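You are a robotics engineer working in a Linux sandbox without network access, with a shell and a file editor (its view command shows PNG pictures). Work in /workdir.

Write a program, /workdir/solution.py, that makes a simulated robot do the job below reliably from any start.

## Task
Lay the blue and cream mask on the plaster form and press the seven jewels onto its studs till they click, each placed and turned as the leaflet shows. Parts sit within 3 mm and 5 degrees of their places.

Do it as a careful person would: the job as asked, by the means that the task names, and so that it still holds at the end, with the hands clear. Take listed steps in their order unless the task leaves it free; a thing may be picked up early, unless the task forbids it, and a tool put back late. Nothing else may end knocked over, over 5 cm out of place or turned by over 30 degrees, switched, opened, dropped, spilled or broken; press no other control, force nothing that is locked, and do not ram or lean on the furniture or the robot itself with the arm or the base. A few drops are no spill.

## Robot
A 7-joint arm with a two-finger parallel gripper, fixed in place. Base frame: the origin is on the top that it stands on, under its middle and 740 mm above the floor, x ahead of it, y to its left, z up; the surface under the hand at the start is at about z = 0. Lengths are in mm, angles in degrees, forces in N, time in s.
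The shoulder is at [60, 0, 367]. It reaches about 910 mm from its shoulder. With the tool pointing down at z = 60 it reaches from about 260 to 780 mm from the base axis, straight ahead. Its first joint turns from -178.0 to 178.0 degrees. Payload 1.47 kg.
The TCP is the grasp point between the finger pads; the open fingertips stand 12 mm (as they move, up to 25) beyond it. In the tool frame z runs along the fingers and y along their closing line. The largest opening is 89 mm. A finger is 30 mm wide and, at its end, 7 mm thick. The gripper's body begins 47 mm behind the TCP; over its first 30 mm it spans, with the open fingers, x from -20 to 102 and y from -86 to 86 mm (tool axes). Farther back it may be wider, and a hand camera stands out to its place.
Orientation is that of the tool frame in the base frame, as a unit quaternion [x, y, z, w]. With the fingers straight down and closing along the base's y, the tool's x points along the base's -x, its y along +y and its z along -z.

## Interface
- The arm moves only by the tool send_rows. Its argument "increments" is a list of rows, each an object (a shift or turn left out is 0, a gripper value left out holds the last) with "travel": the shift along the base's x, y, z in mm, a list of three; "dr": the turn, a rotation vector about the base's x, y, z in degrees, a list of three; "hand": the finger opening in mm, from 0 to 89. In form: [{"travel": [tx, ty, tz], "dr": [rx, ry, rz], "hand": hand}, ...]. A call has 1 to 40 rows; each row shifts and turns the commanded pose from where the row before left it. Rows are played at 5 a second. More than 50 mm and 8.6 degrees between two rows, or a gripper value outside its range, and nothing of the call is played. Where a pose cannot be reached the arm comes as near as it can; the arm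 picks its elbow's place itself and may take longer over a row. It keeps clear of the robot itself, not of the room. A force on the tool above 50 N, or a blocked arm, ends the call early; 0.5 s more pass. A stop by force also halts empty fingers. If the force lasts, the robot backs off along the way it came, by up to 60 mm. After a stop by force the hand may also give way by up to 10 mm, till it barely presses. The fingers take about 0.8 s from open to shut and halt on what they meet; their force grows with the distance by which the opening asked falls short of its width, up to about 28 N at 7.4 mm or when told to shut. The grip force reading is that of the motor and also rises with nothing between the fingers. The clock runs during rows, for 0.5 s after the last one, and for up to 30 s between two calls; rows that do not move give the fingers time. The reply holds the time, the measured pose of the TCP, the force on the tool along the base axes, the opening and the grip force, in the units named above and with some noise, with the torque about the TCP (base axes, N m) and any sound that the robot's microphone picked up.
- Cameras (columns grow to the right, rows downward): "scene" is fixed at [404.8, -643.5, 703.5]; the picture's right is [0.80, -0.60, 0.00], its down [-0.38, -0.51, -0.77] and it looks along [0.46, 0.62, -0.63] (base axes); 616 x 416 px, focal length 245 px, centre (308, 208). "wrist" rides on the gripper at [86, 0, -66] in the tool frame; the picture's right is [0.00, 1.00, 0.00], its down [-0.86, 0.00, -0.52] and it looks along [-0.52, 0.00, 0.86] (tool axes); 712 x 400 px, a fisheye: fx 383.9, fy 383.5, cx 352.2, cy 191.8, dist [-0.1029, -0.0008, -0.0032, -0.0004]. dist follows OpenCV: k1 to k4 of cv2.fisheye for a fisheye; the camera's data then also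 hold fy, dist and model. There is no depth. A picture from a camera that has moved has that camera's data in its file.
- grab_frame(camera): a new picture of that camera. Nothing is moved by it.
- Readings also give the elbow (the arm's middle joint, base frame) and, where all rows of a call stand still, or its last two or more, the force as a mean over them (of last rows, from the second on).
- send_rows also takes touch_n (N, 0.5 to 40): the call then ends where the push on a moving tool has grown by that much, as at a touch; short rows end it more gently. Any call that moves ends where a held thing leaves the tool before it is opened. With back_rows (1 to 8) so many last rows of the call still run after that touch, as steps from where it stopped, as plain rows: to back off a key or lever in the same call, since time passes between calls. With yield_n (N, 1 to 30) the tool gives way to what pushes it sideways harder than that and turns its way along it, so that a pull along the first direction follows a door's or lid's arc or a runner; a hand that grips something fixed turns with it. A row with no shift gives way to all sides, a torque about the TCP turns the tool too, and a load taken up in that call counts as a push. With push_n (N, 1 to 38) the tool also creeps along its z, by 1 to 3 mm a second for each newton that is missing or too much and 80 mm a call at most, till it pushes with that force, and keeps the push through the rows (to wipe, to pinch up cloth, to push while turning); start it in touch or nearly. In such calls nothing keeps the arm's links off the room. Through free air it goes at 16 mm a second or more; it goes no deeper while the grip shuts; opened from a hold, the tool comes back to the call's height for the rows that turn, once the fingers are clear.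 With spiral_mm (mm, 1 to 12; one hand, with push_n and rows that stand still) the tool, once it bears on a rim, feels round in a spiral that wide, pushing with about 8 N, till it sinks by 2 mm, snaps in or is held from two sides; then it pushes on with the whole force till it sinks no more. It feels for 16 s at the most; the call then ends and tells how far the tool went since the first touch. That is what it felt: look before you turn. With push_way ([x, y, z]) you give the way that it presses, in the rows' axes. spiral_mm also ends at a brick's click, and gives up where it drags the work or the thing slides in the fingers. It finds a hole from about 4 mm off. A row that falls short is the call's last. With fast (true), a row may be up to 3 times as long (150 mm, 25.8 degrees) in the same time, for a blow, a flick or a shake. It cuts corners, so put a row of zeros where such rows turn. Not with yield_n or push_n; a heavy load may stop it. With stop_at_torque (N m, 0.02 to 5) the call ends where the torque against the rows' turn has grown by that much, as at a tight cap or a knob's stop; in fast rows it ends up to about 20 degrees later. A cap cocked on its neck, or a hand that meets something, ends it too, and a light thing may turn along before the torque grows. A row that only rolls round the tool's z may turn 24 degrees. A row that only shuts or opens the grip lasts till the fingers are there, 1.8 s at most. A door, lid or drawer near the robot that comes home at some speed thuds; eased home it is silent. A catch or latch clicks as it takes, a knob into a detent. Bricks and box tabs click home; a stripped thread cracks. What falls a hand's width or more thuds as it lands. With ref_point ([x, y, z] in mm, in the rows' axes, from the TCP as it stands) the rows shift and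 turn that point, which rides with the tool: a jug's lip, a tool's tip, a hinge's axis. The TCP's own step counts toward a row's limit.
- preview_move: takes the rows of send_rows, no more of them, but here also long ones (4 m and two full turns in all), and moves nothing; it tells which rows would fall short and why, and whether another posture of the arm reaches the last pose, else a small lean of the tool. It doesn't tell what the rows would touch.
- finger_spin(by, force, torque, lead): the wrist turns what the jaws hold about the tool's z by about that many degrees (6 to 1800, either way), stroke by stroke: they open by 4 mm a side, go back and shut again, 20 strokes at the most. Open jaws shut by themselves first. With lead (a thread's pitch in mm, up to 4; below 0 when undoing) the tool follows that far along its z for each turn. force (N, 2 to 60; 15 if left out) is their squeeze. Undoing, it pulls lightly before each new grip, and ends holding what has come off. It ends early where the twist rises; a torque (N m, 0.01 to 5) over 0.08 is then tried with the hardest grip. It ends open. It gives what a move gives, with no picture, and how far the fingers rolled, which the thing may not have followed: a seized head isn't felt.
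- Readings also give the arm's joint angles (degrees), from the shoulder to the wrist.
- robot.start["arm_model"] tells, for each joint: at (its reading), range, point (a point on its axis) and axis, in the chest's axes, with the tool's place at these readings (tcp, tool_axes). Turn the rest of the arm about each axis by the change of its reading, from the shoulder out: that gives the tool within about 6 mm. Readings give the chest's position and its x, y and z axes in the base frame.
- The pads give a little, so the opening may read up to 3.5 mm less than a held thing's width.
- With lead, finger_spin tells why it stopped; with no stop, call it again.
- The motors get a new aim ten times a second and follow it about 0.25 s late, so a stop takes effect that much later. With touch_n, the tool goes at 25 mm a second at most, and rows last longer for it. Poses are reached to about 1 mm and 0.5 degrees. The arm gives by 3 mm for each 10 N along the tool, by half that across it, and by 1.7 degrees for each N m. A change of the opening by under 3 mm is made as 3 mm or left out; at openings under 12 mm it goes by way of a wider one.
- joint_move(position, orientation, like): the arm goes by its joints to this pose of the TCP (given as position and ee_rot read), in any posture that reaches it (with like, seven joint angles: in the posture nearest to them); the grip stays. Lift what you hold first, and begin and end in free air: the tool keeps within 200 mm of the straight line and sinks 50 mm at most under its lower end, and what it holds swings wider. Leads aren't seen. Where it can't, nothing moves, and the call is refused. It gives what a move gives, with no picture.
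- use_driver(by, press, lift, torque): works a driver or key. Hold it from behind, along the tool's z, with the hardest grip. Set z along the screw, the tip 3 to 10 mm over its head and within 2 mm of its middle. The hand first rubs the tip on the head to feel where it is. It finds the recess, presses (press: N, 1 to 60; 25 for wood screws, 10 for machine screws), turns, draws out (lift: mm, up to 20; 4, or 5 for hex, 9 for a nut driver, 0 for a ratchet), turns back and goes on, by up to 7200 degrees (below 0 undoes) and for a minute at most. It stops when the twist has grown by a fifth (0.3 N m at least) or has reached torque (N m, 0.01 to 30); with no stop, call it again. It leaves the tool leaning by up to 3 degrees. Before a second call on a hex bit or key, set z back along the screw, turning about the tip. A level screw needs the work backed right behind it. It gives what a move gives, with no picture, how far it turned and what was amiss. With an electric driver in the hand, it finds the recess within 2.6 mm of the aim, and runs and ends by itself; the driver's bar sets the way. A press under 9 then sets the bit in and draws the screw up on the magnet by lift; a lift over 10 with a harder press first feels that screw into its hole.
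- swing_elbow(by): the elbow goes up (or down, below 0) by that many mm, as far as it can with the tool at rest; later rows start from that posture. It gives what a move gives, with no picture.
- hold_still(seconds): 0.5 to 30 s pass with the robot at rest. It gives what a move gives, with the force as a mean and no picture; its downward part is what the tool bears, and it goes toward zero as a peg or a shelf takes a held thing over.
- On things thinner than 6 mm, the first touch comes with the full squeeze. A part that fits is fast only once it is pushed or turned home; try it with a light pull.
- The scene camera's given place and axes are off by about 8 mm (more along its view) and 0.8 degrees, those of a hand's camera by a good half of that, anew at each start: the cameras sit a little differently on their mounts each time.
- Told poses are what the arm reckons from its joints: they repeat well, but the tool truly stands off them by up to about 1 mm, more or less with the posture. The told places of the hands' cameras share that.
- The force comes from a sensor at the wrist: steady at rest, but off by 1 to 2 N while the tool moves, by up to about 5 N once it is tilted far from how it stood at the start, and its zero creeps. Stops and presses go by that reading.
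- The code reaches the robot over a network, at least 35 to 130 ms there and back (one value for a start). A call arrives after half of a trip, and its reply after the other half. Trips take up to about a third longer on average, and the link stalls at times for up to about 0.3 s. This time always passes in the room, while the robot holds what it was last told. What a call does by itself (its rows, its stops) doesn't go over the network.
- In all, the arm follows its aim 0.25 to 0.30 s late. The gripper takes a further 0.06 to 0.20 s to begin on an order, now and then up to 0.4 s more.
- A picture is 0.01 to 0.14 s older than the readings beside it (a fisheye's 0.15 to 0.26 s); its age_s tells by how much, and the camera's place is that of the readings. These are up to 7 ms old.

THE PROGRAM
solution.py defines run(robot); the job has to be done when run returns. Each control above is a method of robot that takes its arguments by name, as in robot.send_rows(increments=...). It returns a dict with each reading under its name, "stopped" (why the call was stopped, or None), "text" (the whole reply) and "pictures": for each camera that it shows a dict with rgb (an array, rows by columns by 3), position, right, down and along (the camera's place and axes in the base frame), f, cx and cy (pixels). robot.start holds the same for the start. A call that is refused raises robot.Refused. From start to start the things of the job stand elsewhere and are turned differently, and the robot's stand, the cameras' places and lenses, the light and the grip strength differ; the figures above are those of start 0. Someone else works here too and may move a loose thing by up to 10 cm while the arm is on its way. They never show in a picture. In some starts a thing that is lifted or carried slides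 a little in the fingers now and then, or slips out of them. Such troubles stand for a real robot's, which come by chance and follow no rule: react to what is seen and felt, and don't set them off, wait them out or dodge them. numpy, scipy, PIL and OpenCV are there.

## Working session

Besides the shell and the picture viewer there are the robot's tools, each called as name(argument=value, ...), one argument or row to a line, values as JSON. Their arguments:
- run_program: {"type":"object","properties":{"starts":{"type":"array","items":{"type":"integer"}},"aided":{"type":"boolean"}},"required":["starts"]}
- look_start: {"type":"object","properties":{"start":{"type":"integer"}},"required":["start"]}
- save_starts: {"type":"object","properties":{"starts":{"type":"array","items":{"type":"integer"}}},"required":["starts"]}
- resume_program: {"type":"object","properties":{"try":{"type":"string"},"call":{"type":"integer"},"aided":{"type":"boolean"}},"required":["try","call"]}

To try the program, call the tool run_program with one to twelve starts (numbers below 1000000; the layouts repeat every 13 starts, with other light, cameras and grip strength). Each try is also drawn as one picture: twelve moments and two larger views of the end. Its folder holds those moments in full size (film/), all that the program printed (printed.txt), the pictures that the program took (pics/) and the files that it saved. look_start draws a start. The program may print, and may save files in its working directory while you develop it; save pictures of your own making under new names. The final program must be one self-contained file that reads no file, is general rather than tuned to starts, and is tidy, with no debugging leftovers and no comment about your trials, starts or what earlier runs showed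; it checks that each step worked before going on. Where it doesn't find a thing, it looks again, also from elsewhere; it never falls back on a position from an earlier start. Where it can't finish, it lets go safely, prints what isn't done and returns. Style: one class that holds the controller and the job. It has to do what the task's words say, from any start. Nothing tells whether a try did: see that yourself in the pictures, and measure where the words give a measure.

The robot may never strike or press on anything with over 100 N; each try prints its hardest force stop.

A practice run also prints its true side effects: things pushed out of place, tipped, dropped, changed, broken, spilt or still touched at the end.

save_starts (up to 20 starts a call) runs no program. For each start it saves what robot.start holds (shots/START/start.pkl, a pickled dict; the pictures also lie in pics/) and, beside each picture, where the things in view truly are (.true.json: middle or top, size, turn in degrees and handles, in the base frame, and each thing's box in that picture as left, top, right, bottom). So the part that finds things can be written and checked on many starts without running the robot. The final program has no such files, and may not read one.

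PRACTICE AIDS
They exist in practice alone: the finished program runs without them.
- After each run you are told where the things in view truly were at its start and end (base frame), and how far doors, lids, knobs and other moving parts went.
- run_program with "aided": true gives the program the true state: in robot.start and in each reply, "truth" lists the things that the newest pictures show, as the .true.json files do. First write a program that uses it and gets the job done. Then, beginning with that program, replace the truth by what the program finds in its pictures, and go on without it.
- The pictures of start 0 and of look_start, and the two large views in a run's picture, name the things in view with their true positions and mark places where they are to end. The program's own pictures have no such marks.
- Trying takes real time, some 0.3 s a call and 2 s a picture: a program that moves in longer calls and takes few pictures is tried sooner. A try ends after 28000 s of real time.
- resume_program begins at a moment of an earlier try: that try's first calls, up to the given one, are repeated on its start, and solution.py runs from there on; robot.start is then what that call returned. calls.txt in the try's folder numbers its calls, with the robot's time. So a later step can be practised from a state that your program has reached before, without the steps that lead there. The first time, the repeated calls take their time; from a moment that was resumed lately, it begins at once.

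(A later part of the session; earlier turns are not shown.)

View /workdir/pics/w1.png

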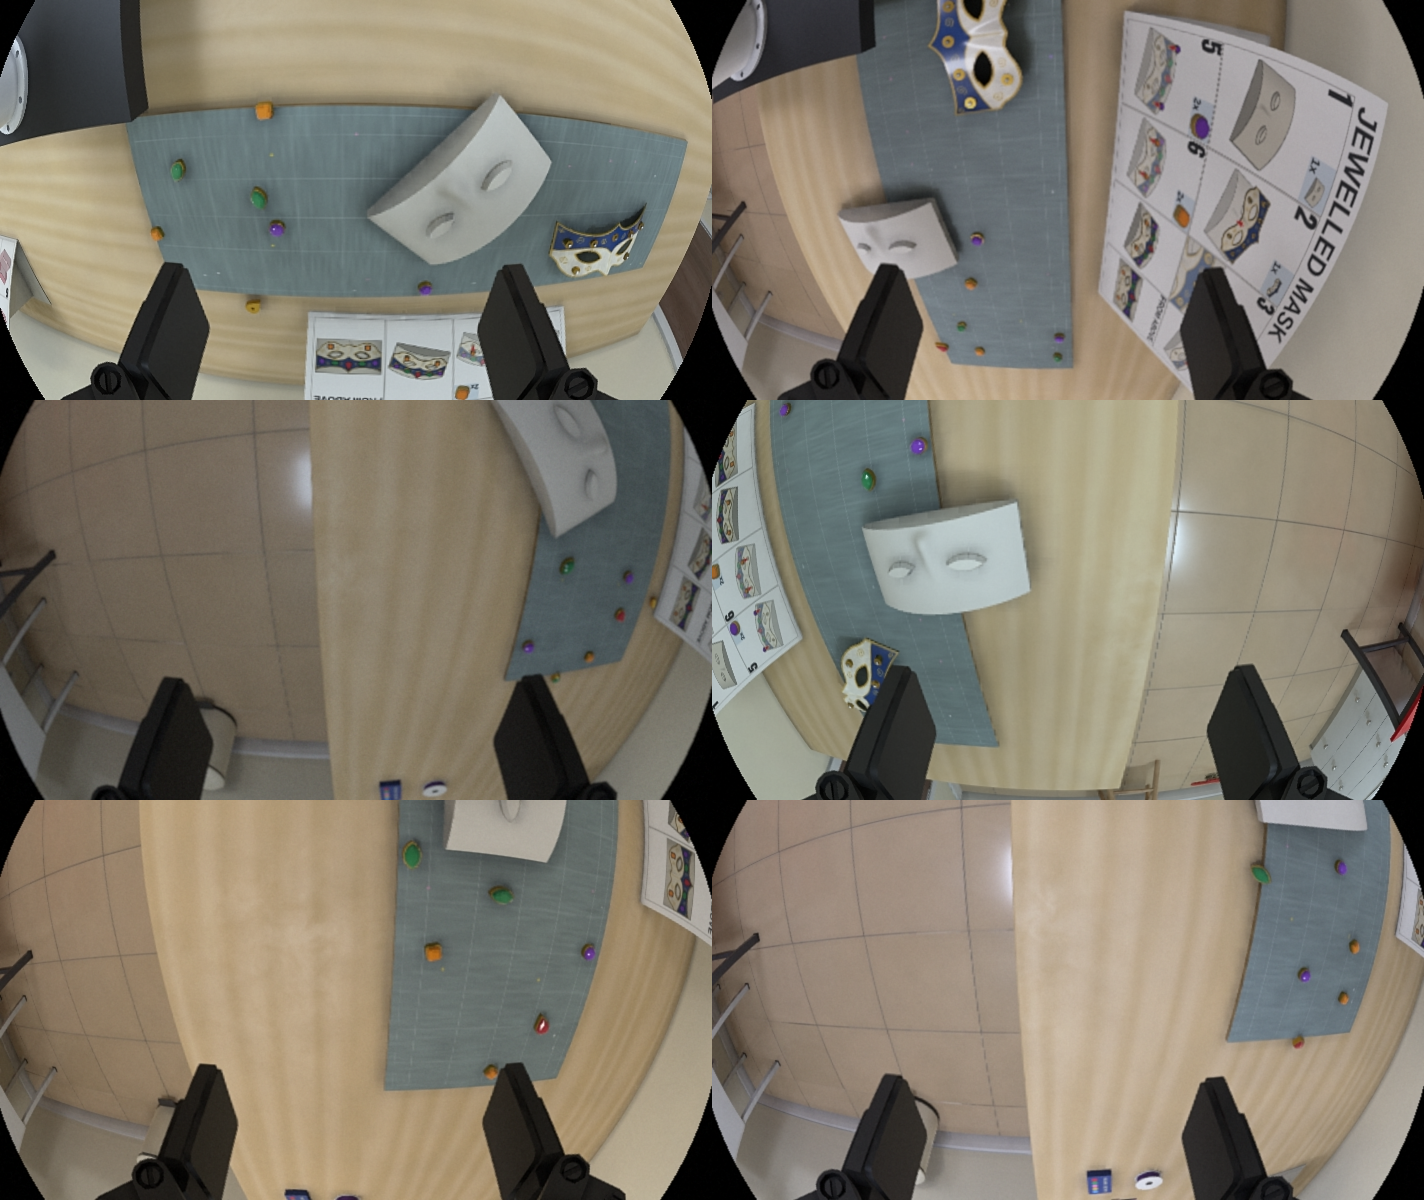

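View /workdir/pics/w2.png

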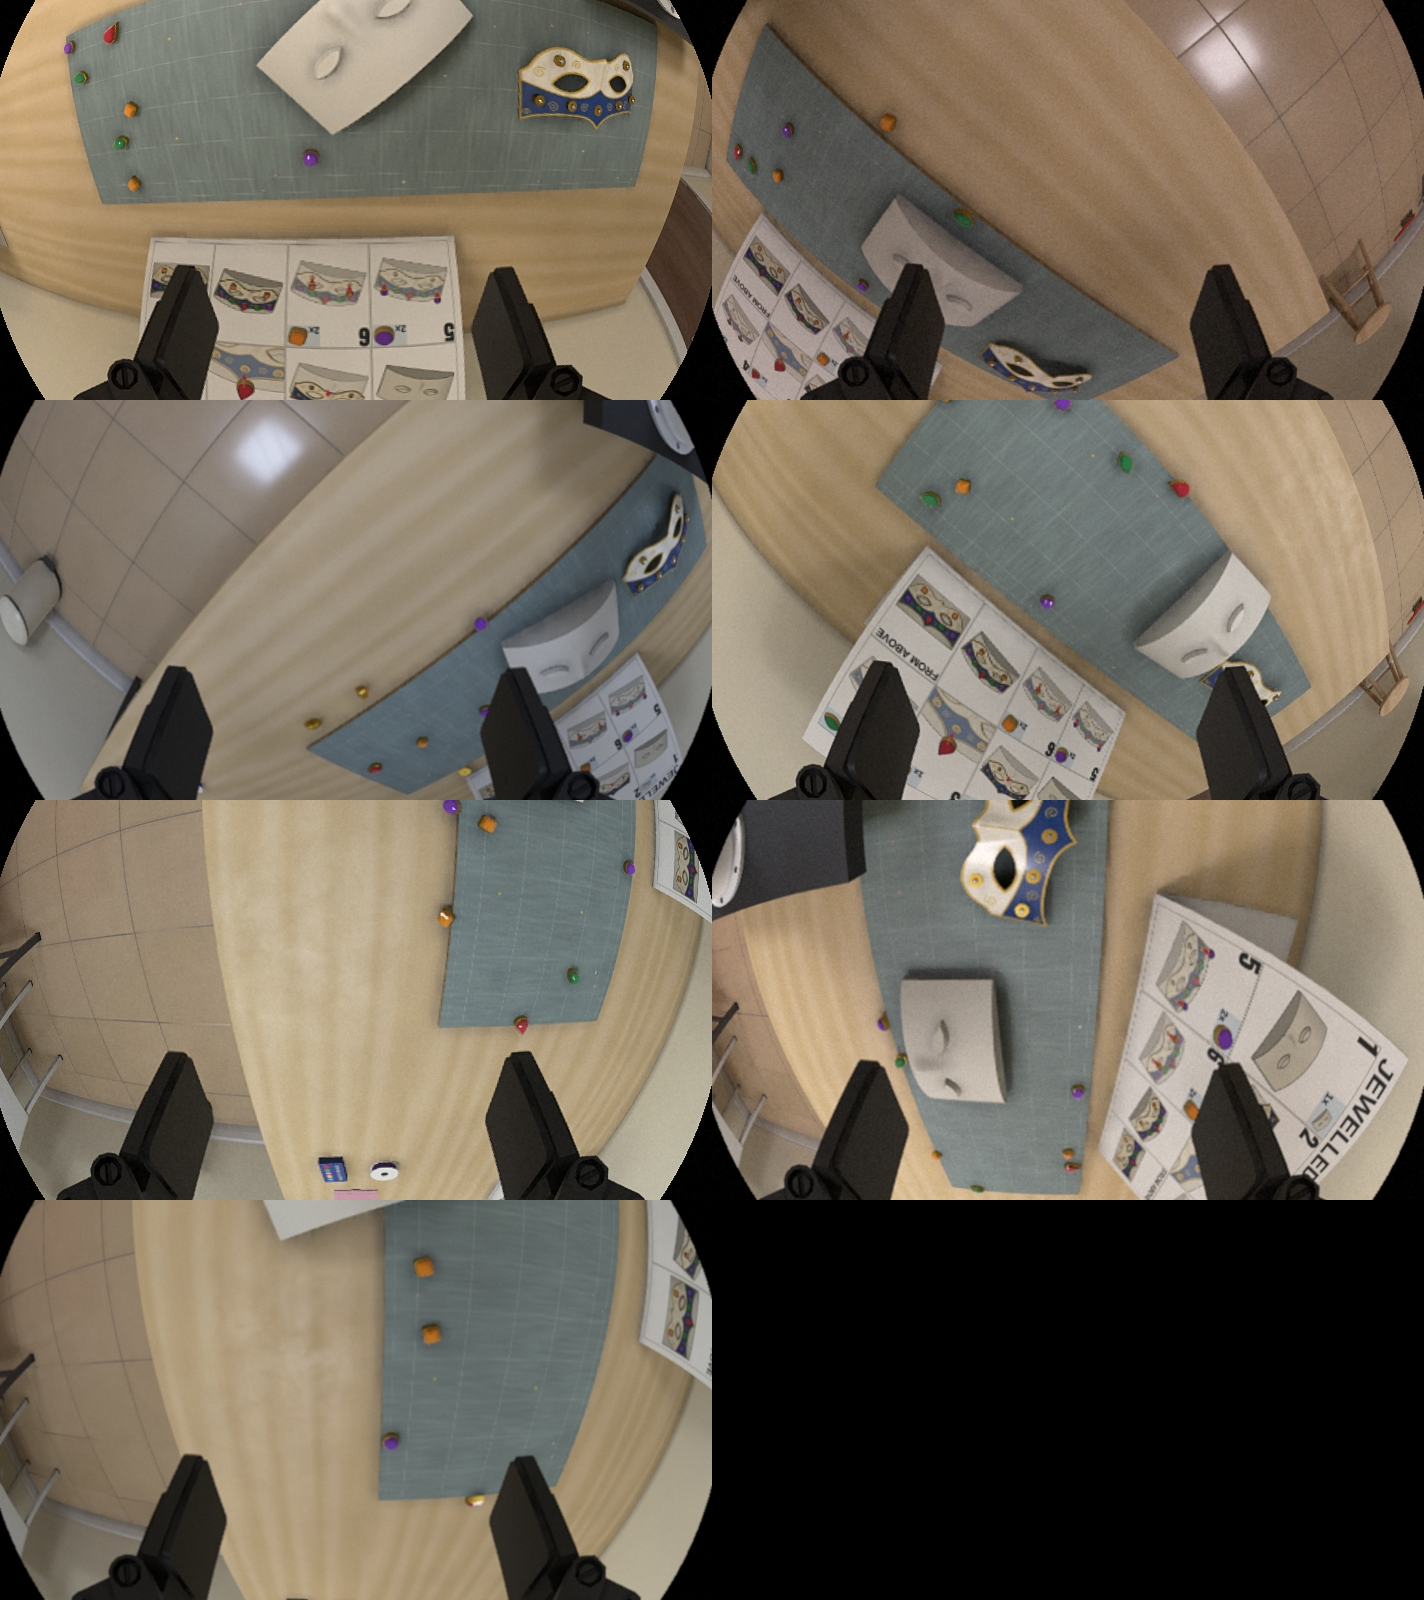

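View /workdir/pics/s1.png

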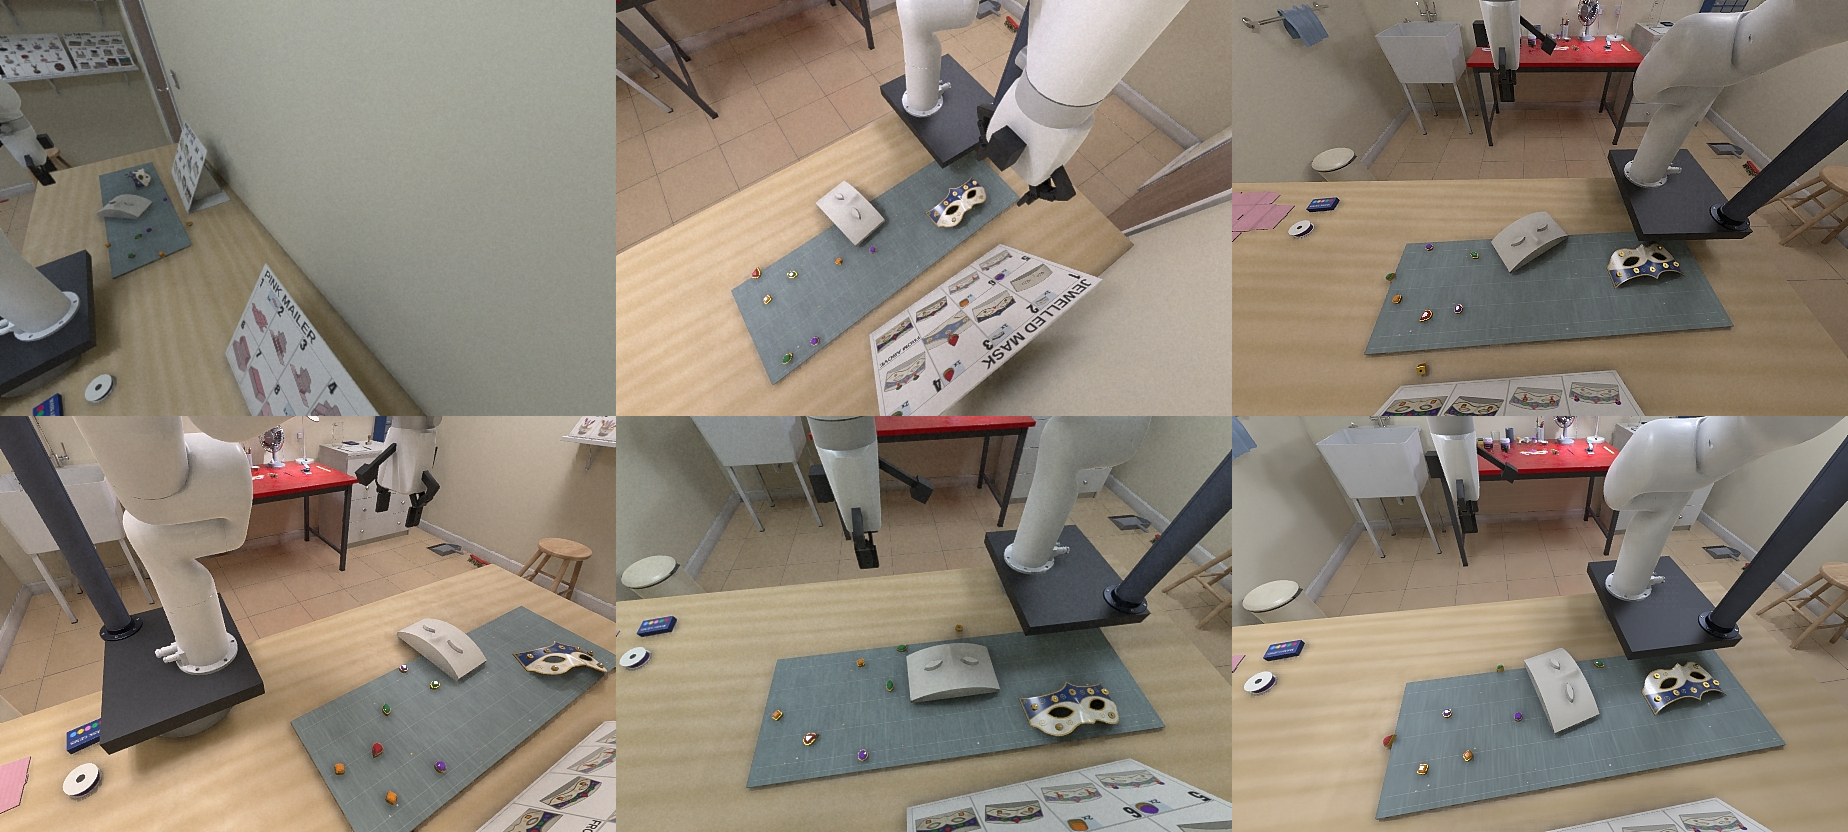

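View /workdir/pics/s2.png

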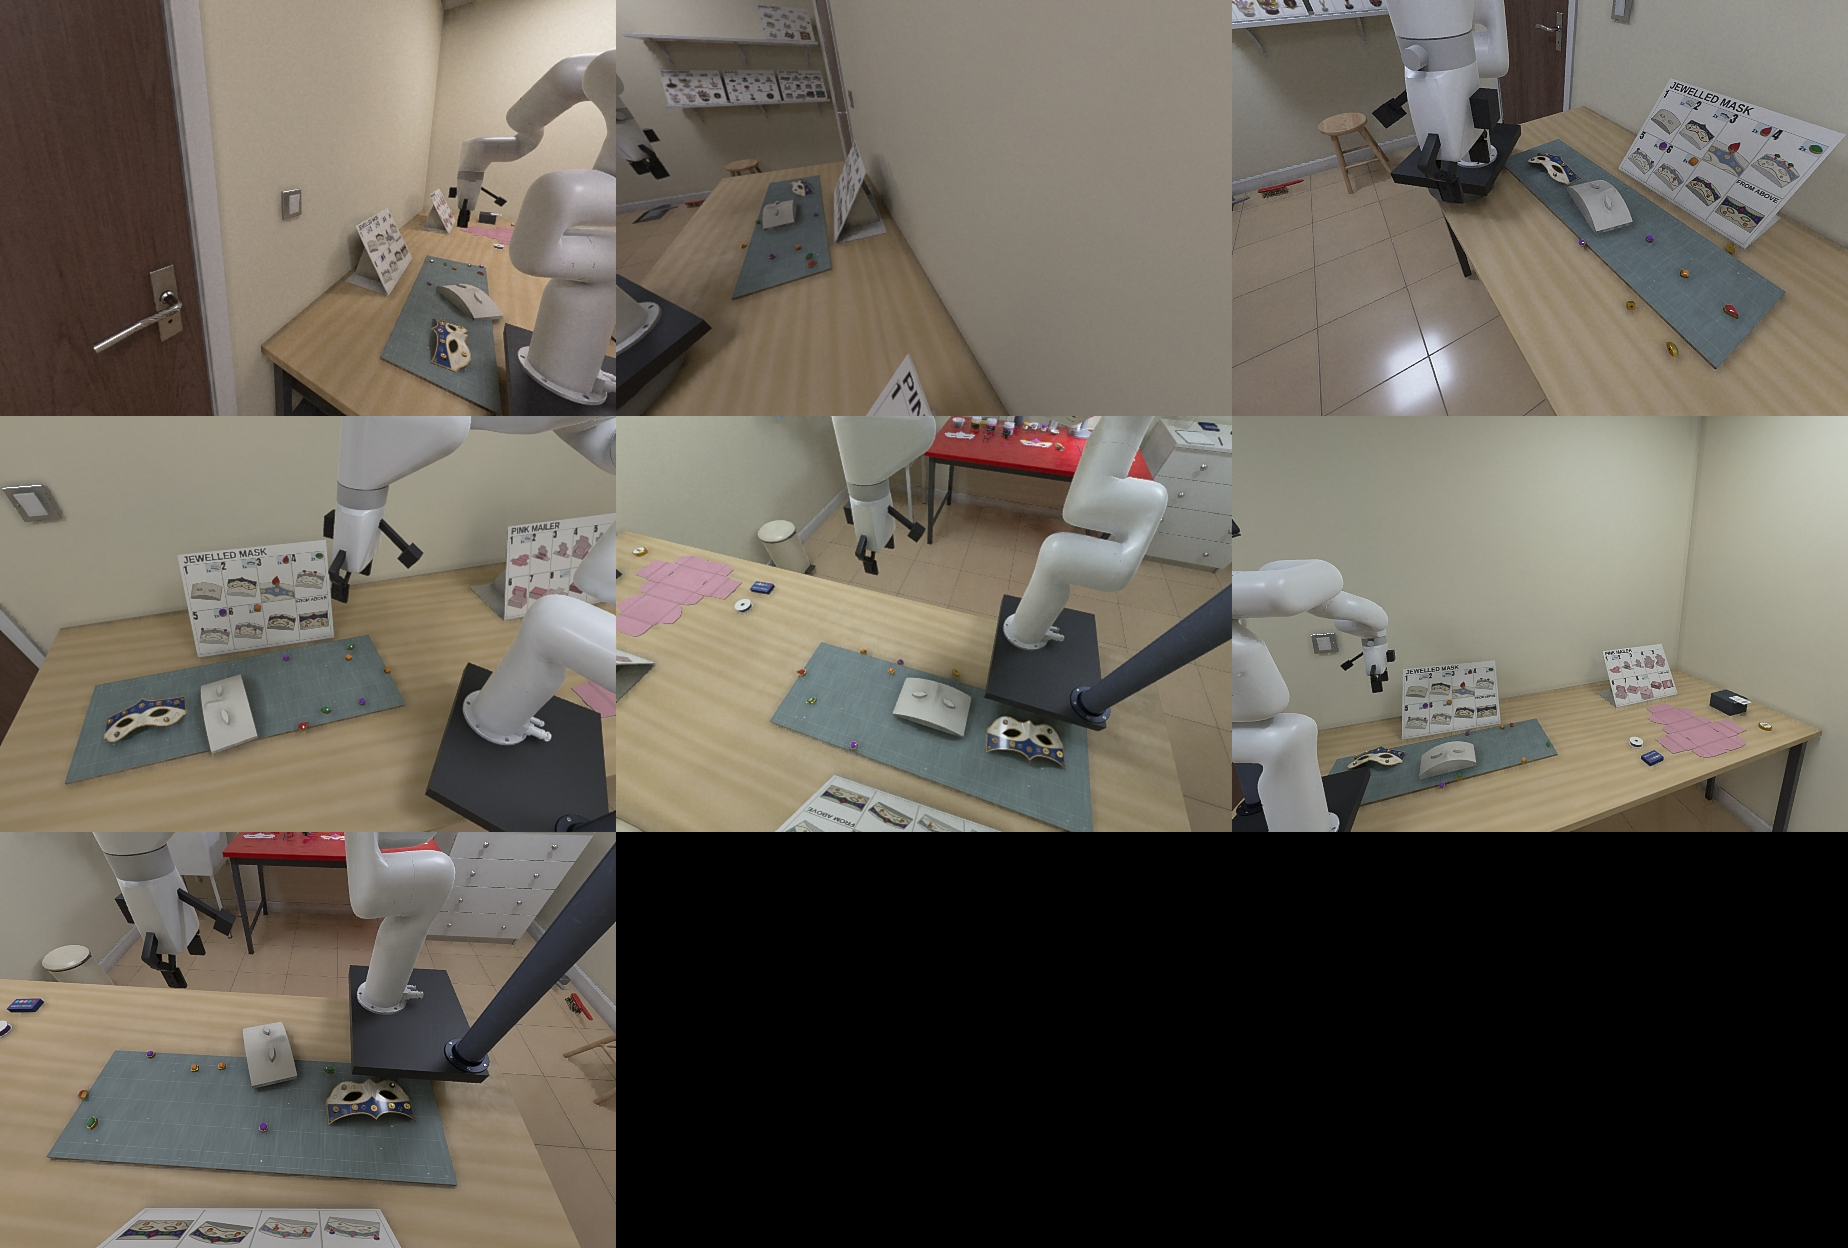

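save_starts(
  starts=[13,14,15,16,17,18,19,20,21,22,23,24,25,26,27,1000,5001],
)

```text
shots/13: start.pkl, pics/000_scene.true.json, pics/000_wrist.true.json
shots/14: start.pkl, pics/000_scene.true.json, pics/000_wrist.true.json
shots/15: start.pkl, pics/000_scene.true.json, pics/000_wrist.true.json
shots/16: start.pkl, pics/000_scene.true.json, pics/000_wrist.true.json
shots/17: start.pkl, pics/000_scene.true.json, pics/000_wrist.true.json
shots/18: start.pkl, pics/000_scene.true.json, pics/000_wrist.true.json
shots/19: start.pkl, pics/000_scene.true.json, pics/000_wrist.true.json
shots/20: start.pkl, pics/000_scene.true.json, pics/000_wrist.true.json
shots/21: start.pkl, pics/000_scene.true.json, pics/000_wrist.true.json
shots/22: start.pkl, pics/000_scene.true.json, pics/000_wrist.true.json
shots/23: start.pkl, pics/000_scene.true.json, pics/000_wrist.true.json
shots/24: start.pkl, pics/000_scene.true.json, pics/000_wrist.true.json
shots/25: start.pkl, pics/000_scene.true.json, pics/000_wrist.true.json
shots/26: start.pkl, pics/000_scene.true.json, pics/000_wrist.true.json
shots/27: start.pkl, pics/000_scene.true.json, pics/000_wrist.true.json
shots/1000: start.pkl, pics/000_scene.true.json, pics/000_wrist.true.json
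shots/5001: start.pkl, pics/000_scene.true.json, pics/000_wrist.true.json
```

look_start(
  start=6,
)

```text
time: 0.0
position: [273.2, -349.7, 313.7]
ee_rot: [-0.001, 1.0, 0.001, 0.0]
contact_force: [0.0, 0.0, 0.0]
ft_torque: [0.0, 0.0, 0.0]
gripper_width: 88.7
gripper_force: 0.1
joint angles: [-64.0, -10.5, 5.1, 130.4, 1.1, 60.1, 120.4]
elbow: [62.9, 3.9, 664.8]
chest position: [0.0, 0.2, 367.1]
chest axes: [[1.0, 0.0004, 0.0], [-0.0004, 1.0, 0.0], [0.0, 0.0, 1.0]]
pictures: runs/003_start6/pics/000_scene.png, runs/003_start6/pics/000_wrist.png
```

```bash
cd /workdir; python3 -c "
import pickle, json, cv2, numpy as np
for s in [13,26,14,27,21,1000,5001]:
    d=pickle.load(open(f'shots/{s}/start.pkl','rb'))
    print('---',s,s%13,d['position'],d['joint angles'], 'scene',d['pictures']['scene']['position'], d['pictures']['wrist']['f'],d['pictures']['wrist']['cx'],d['pictures']['wrist']['cy'],d['pictures']['wrist']['position']-d['position'],d['pictures']['wrist']['along'])
    seen=set()
    for c in ('wrist','scene'):
      for t in json.load(open(f'shots/{s}/pics/000_{c}.true.json'))['things']:
        k=(t['name'],tuple(t['centre']))
        if k in seen: continue
        seen.add(k)
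        print('   ',t['name'],t['centre'],t['yaw'],t['tilt'])
"; ls runs runs/*
```

```text
--- 13 0 [416.4, 333.9, 329.1] [36.0, 3.6, 7.3, 112.4, -0.5, 64.1, -136.5] scene [ 57.  499.4 542.2] 383.9 352.2 191.8 [-85.7  -0.2  65.8] [ 0.5154 -0.0009 -0.8569]
    plaster face form [249.0, 519.0, 37.0] -42.0 0
    blue and cream mask [334.0, 765.0, 32.0] 98.0 0
    red teardrop jewel [449.0, 264.0, 7.0] -135.0 180
    green pointed jewel [267.0, 299.0, 16.0] -166.0 0
    green pointed jewel [231.0, 206.0, 16.0] -24.0 0
    purple round jewel [307.0, 315.0, 16.0] 1.0 0
    purple round jewel [405.0, 496.0, 16.0] -14.0 0
    orange square jewel [167.0, 315.0, 16.0] -175.0 0
    orange square jewel [322.0, 149.0, 16.0] 106.0 0
    jewel leaflet [571.0, 543.0, 133.0] -94.0 0
    jewel project board [295.0, 540.0, 5.0] -90.0 0
--- 26 0 [167.4, 426.3, 321.2] [69.4, -5.2, 6.2, 123.8, 0.7, 61.4, -104.7] scene [399.2 646.4 700.2] 383.9 352.2 191.8 [-86.7  -0.7  65.3] [ 0.5168  0.0009 -0.8561]
    plaster face form [249.0, 519.0, 37.0] -42.0 0
    blue and cream mask [334.0, 765.0, 32.0] 98.0 0
    red teardrop jewel [449.0, 264.0, 7.0] -135.0 180
    green pointed jewel [267.0, 299.0, 16.0] -166.0 0
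    green pointed jewel [231.0, 206.0, 16.0] -24.0 0
    purple round jewel [307.0, 315.0, 16.0] 1.0 0
    purple round jewel [405.0, 496.0, 16.0] -14.0 0
    orange square jewel [167.0, 315.0, 16.0] -175.0 0
    orange square jewel [322.0, 149.0, 16.0] 106.0 0
    jewel project board [295.0, 540.0, 5.0] -90.0 0
--- 14 1 [365.0, 141.3, 293.0] [61.7, -29.2, -34.0, 145.6, -18.4, 60.3, -139.7] scene [223.4 495.3 541.4] 383.9 352.2 191.8 [-86.4   1.   64.6] [ 0.5205  0.0017 -0.8538]
    plaster face form [425.0, 155.0, 36.0] -79.0 5
    blue and cream mask [145.0, 315.0, 32.0] -174.0 0
    red teardrop jewel [710.0, 171.0, 16.0] 150.0 0
    green pointed jewel [635.0, 229.0, 16.0] -34.0 0
    green pointed jewel [722.0, 403.0, 16.0] -168.0 0
    purple round jewel [653.0, 406.0, 16.0] 177.0 0
    purple round jewel [426.0, 292.0, 16.0] -39.0 0
    orange square jewel [712.0, 251.0, 16.0] -78.0 0
    orange square jewel [517.0, 268.0, 16.0] 127.0 0
    jewel project board [380.0, 289.0, 5.0] 2.0 0
--- 27 1 [379.3, 294.9, 361.5] [38.3, -7.9, 4.2, 119.8, 0.6, 68.0, -137.8] scene [223.7 495.2 541.4] 383.9 352.2 191.8 [-85.8  -0.6  65.2] [ 5.166e-01  4.000e-04 -8.562e-01]
    plaster face form [425.0, 155.0, 36.0] -79.0 5
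    blue and cream mask [145.0, 315.0, 32.0] -174.0 0
    red teardrop jewel [710.0, 171.0, 16.0] 150.0 0
    green pointed jewel [635.0, 229.0, 16.0] -34.0 0
    green pointed jewel [722.0, 403.0, 16.0] -168.0 0
    purple round jewel [653.0, 406.0, 16.0] 177.0 0
    purple round jewel [426.0, 292.0, 16.0] -39.0 0
    orange square jewel [712.0, 251.0, 16.0] -78.0 0
    orange square jewel [517.0, 268.0, 16.0] 127.0 0
    jewel project board [380.0, 289.0, 5.0] 2.0 0
    jewel leaflet [333.0, 569.0, 133.0] -1.0 0
--- 21 8 [444.6, 128.5, 339.2] [94.7, -35.1, -64.0, 126.3, -32.6, 73.6, -134.3] scene [ 222.9 -494.3  701.8] 383.9 352.2 191.8 [-86.2   0.7  65.3] [ 5.184e-01 -4.000e-04 -8.551e-01]
    plaster face form [429.0, -44.0, 37.0] 121.0 0
    blue and cream mask [267.0, 103.0, 32.0] -37.0 0
    red teardrop jewel [713.0, -304.0, 16.0] -141.0 0
    green pointed jewel [593.0, -401.0, 8.0] 109.0 90
    purple round jewel [402.0, -187.0, 11.0] 8.0 38
    purple round jewel [565.0, -141.0, 16.0] 22.0 0
    orange square jewel [635.0, -231.0, 16.0] -97.0 0
    orange square jewel [518.0, -329.0, 8.0] 18.0 122
    jewel leaflet [705.0, 96.0, 133.0] -43.0 0
    jewel project board [460.0, -51.0, 5.0] -43.0 0
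--- 1000 12 [187.2, 303.7, 302.9] [60.5, -26.3, 6.2, 146.0, 3.2, 60.2, -115.5] scene [398.1 494.9 541.1] 383.9 352.2 191.8 [-86.5   0.6  65.3] [ 0.5176 -0.0013 -0.8556]
    plaster face form [342.0, 133.0, 35.0] -70.0 4
    blue and cream mask [93.0, 257.0, 32.0] 7.0 0
    red teardrop jewel [743.0, 286.0, 14.0] 64.0 41
    green pointed jewel [182.0, 175.0, 16.0] 175.0 0
    green pointed jewel [682.0, 346.0, 16.0] -73.0 0
    purple round jewel [638.0, 166.0, 16.0] 56.0 0
    purple round jewel [318.0, 327.0, 16.0] -171.0 0
    orange square jewel [448.0, 186.0, 16.0] 109.0 0
    orange square jewel [512.0, 197.0, 16.0] 106.0 0
    jewel project board [339.0, 280.0, 5.0] 1.0 0
    jewel leaflet [288.0, 564.0, 133.0] 4.0 0
--- 5001 9 [221.2, 337.9, 356.3] [57.9, -19.6, 5.8, 131.6, 2.2, 67.8, -117.4] scene [224.2 641.4 545.9] 383.9 352.2 191.8 [-86.6   0.7  65.6] [ 5.154e-01 -6.000e-04 -8.570e-01]
    plaster face form [610.0, 261.0, 37.0] 143.0 0
    blue and cream mask [765.0, 386.0, 32.0] -129.0 0
    red teardrop jewel [425.0, 194.0, 16.0] 160.0 0
    green pointed jewel [441.0, -98.0, 16.0] 62.0 0
    green pointed jewel [400.0, 129.0, 16.0] -160.0 0
    purple round jewel [332.0, 58.0, 16.0] -38.0 0
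    orange square jewel [428.0, -55.0, 16.0] -14.0 0
    orange square jewel [313.0, -71.0, 16.0] -40.0 0
runs:
003_start6

runs/003_start6:
pics
```

View /workdir/runs/003_start6/pics/000_wrist.png

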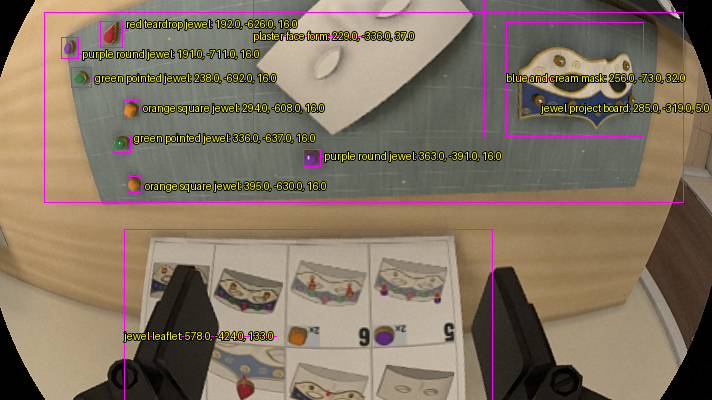

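```bash
mkdir -p /workdir/dev; cd /workdir; cat > dev/base.py <<'EOF'
import numpy as np, cv2, pickle, json, time
from scipy.spatial.transform import Rotation as Rot

def unit(v):
    v=np.asarray(v,float); return v/np.linalg.norm(v)
def down(yaw):
    """tool pointing down; camera side (tool x) points along azimuth yaw"""
    a=np.radians(yaw); x=np.array([np.cos(a),np.sin(a),0.]); z=np.array([0,0,-1.])
    return np.column_stack([x,np.cross(z,x),z])
def rv(axis,deg): return Rot.from_rotvec(unit(axis)*np.radians(deg)).as_matrix()
CAM=np.array([86.,0,-66]); CAMDIR=unit([-0.5173,0,0.8558])
class Arm:
    def __init__(s,robot):
        s.r=robot; s.log=[]; s.take(robot.start); s.p=s.pos.copy(); s.R=s.rot.copy(); s.hand=89
    def take(s,o):
        s.o=o; s.pos=np.array(o['position'],float); s.rot=Rot.from_quat(o['ee_rot']).as_matrix(); return o
    def rows(s,p,R,step=45,turn=8,hand=None):
        d=np.asarray(p,float)-s.p; w=np.degrees(Rot.from_matrix(R@s.R.T).as_rotvec())
        n=max(1,int(np.ceil(max(np.linalg.norm(d)/step,np.linalg.norm(w)/turn))))
        row={'travel':list(map(float,d/n)),'dr':list(map(float,w/n))}
        if hand is not None: row['hand']=float(hand)
        return [dict(row) for _ in range(n)]
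    def go(s,p,R=None,step=45,turn=8,hand=None,**k):
        R=s.R if R is None else R
        rows=s.rows(p,R,step,turn,hand)
        for i in range(0,len(rows),40):
            o=s.take(s.r.send_rows(increments=rows[i:i+40],**k))
            if o['stopped']: break
        err=np.linalg.norm(s.pos-p)
        if o['stopped'] or err>3:
            print('go',np.round(p,1),'stopped',o['stopped'],'at',s.pos); s.p=s.pos.copy(); s.R=s.rot.copy()
        else: s.p=np.array(p,float); s.R=R.copy()
        return o
    def jm(s,p,R,like=None):
        k={} if like is None else {'like':like}
        o=s.take(s.r.joint_move(position=list(map(float,p)),orientation=list(map(float,Rot.from_matrix(R).as_quat())),**k))
        s.p=s.pos.copy(); s.R=s.rot.copy(); return o
    def grip(s,w):
        return s.take(s.r.send_rows(increments=[{'hand':float(w)}]))
    def shot(s,name,cam='wrist'):
        o=s.r.grab_frame(camera=cam)
        pic=o['pictures'][cam]
        s.log.append(dict(name=name,pic=pic,truth=o.get('truth'),o={k:v for k,v in o.items() if k!='pictures'},pos=s.pos,rot=s.rot))
        return o
    def look(s,target,R,dist):
        s.go(np.asarray(target,float)-R@(CAM+CAMDIR*dist),R)
    def save(s): pickle.dump(s.log,open('log.pkl','wb'))
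EOF
cat > dev/e1.py <<'EOF'
def run(robot):
    a=Arm(robot)
    print(robot.start.get('truth'))
    R=rv([0,1,0],-25)@down(180)
    L=np.array([578,-424,133.])
    a.look(L,R,330); o=a.shot('leaf'); print(o['text']); print(o.keys()); print(a.o['text']); print(a.o.keys())
    for y in (-150,-50,50,150):
        for dz,dx in ((-55,-35),(45,20)):
            a.look(L+[dx+0,y,dz],R,190); a.shot('leaf')
    a.go([300,-400,250],down(180))
    a.look([229,-336,50],rv([0,1,0],0)@down(140),250); a.shot('form')
    a.look([256,-73,50],down(180),250); a.shot('mask')
    a.save()
EOF
cat dev/base.py dev/e1.py > solution.py
```

```text
(no output)
```

run_program(
  starts=[6],
  aided=true,
)

```text
start 6: the program ran to its end; ended at 22 s after 23 calls; force stops 0; side effects: none; picture: runs/004_start6/film.png
truly, at the start (base frame, mm): plaster face form middle [229.0, -336.0, 37.0], turned -46.0 degrees; blue and cream mask middle [256.0, -73.0, 32.0], turned -82.0 degrees; red teardrop jewel middle [192.0, -626.0, 16.0], turned 51.0 degrees; green pointed jewel middle [336.0, -637.0, 16.0], turned -77.0 degrees; green pointed jewel middle [238.0, -692.0, 16.0], turned -104.0 degrees; purple round jewel middle [191.0, -711.0, 16.0], turned 52.0 degrees; purple round jewel middle [363.0, -391.0, 16.0], turned 72.0 degrees; orange square jewel middle [395.0, -630.0, 16.0], turned -48.0 degrees; orange square jewel middle [294.0, -608.0, 16.0], turned -33.0 degrees; jewel project board middle [285.0, -319.0, 5.0], turned -88.0 degrees; jewel leaflet middle [578.0, -424.0, 133.0], turned -88.0 degrees
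truly, at the end (base frame, mm): plaster face form middle [229.0, -336.0, 37.0], turned -46.0 degrees; blue and cream mask middle [256.0, -73.0, 32.0], turned -82.0 degrees; red teardrop jewel middle [192.0, -626.0, 16.0], turned 51.0 degrees; green pointed jewel middle [336.0, -637.0, 16.0], turned -77.0 degrees; green pointed jewel middle [238.0, -692.0, 16.0], turned -104.0 degrees; purple round jewel middle [363.0, -391.0, 16.0], turned 72.0 degrees; orange square jewel middle [395.0, -630.0, 16.0], turned -48.0 degrees; orange square jewel middle [294.0, -608.0, 16.0], turned -33.0 degrees; jewel project board middle [285.0, -319.0, 5.0], turned -88.0 degrees
[{'name': 'plaster face form', 'centre': [229.0, -336.0, 37.0], 'size': [190.0, 106.0, 55.0], 'yaw': -46.0, 'tilt': 0, 'foot_top_z': [9.0, 64.0]}, {'name': 'blue and cream mask', 'centre': [256.0, -73.0, 32.0], 'size': [190.0, 94.0, 47.0], 'yaw': -82.0, 'tilt': 0, 'foot_top_z': [9.0, 56.0]}, {'name': 'red teardrop jewel', 'centre': [192.0, -626.0, 16.0], 'size': [21.0, 30.0, 14.0], 'yaw': 51.0, 'tilt': 0, 'foot_top_z': [9.0, 23.0]}, {'name': 'green pointed jewel', 'centre': [336.0, -637.0, 16.0], 'size': [28.0, 17.0, 14.0], 'yaw': -77.0, 'tilt': 0, 'foot_top_z': [9.0, 23.0]}, {'name': 'green pointed jewel', 'centre': [238.0, -692.0, 16.0], 'size': [28.0, 17.0, 14.0], 'yaw': -104.0, 'tilt': 0, 'foot_top_z': [9.0, 23.0]}, {'name': 'purple round jewel', 'centre': [191.0, -711.0, 16.0], 'size': [19.0, 19.0, 14.0], 'yaw': 52.0, 'tilt': 0, 'foot_top_z': [9.0, 23.0]}, {'name': 'purple round jewel', 'centre': [363.0, -391.0, 16.0], 'size': [19.0, 19.0, 14.0], 'yaw': 72.0, 'tilt': 0, 'foot_top_z': [9.0, 23.0]}, {'name': 'orange square jewel', 'centre': [395.0, -630.0, 16.0], 'size': [16.0, 16.0, 14.0], 'yaw': -48.0,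 'tilt': 0, 'foot_top_z': [9.0, 23.0]}, {'name': 'orange square jewel', 'centre': [294.0, -608.0, 16.0], 'size': [16.0, 16.0, 14.0], 'yaw': -33.0, 'tilt': 0, 'foot_top_z': [9.0, 23.0]}, {'name': 'jewel project board', 'centre': [285.0, -319.0, 5.0], 'size': [800.0, 260.0, 9.0], 'yaw': -88.0, 'tilt': 0, 'foot_top_z': [0.0, 9.0]}, {'name': 'jewel leaflet', 'centre': [578.0, -424.0, 133.0], 'size': [420.0, 193.0, 265.0], 'yaw': -88.0, 'tilt': 0, 'foot_top_z': [0.0, 265.0]}]
taken
dict_keys(['stopped', 'text', 'taken', 'truth', 'pictures'])
time: 1.4
position: [409.3, -424.2, 293.8]
ee_rot: [-0.002, 0.977, 0.0, 0.214]
contact_force: [-0.2, 0.1, 0.2]
ft_torque: [-0.03, -0.02, 0.0]
gripper_width: 88.7
gripper_force: 0.0
joint angles: [-61.0, 8.8, 4.5, 117.2, 29.2, 43.9, 103.7]
elbow: [110.1, -82.1, 649.0]
joints allow a turn about the tool's z of: [70.0, -280.0]
chest position: [0.0, 0.2, 367.1]
chest axes: [[1.0, 0.0, 0.0], [0.0, 1.0, 0.0], [0.0, 0.0, 1.0]]
dict_keys(['stopped', 'text', 'time', 'position', 'ee_rot', 'contact_force', 'ft_torque', 'gripper_width', 'gripper_force', 'joint angles', 'elbow', "joints allow a turn about the tool's z of", 'chest position', 'chest axes', 'truth', 'pictures'])
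go [212.7 -73.  198. ] stopped None at [212.8 -82.7 197.7]
```

```bash
cd /workdir; ls -R runs/004_start6 | head -60; cat runs/004_start6/calls.txt | head; python3 -c "
import pickle,cv2,numpy as np
L=pickle.load(open('runs/004_start6/log.pkl','rb'))
ims=[l['pic']['rgb'][::-1,::-1,::-1] for l in L]
def grid(l,n):
    while len(l)%n: l=l+[np.zeros_like(l[0])]
    return np.vstack([np.hstack(l[i:i+n]) for i in range(0,len(l),n)])
cv2.imwrite('pics/a.png',cv2.resize(ims[0],None,fx=2.4,fy=2.4,interpolation=cv2.INTER_CUBIC))
cv2.imwrite('pics/b.png',grid(ims[1:9],2))
cv2.imwrite('pics/c.png',grid([cv2.resize(i,None,fx=2,fy=2,interpolation=cv2.INTER_CUBIC) for i in ims[9:]],1))
"
```

```text
runs/004_start6:
calls.txt
film
film.png
log.pkl
pics
printed.txt
solution.py

runs/004_start6/film:
00_0s.png
01_0s.png
02_6s.png
03_6s.png
04_11s.png
05_11s.png
06_17s.png
07_17s.png
08_22s.png
09_22s.png
10_22s.png
11_22s.png

runs/004_start6/pics:
000_scene.json
000_scene.png
000_wrist.json
000_wrist.png
002_wrist.json
002_wrist.png
004_wrist.json
004_wrist.png
007_wrist.json
007_wrist.png
009_wrist.json
009_wrist.png
011_wrist.json
011_wrist.png
013_wrist.json
013_wrist.png
016_wrist.json
016_wrist.png
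018_wrist.json
018_wrist.png
020_wrist.json
020_wrist.png
024_wrist.json
024_wrist.png
027_wrist.json
027_wrist.png
1 1.4 s send_rows
2 1.4 s grab_frame
3 3.8 s send_rows
4 3.9 s grab_frame
5 5.8 s send_rows
6 5.9 s grab_frame
7 7.3 s send_rows
8 7.3 s grab_frame
9 8.7 s send_rows
10 8.7 s grab_frame
```

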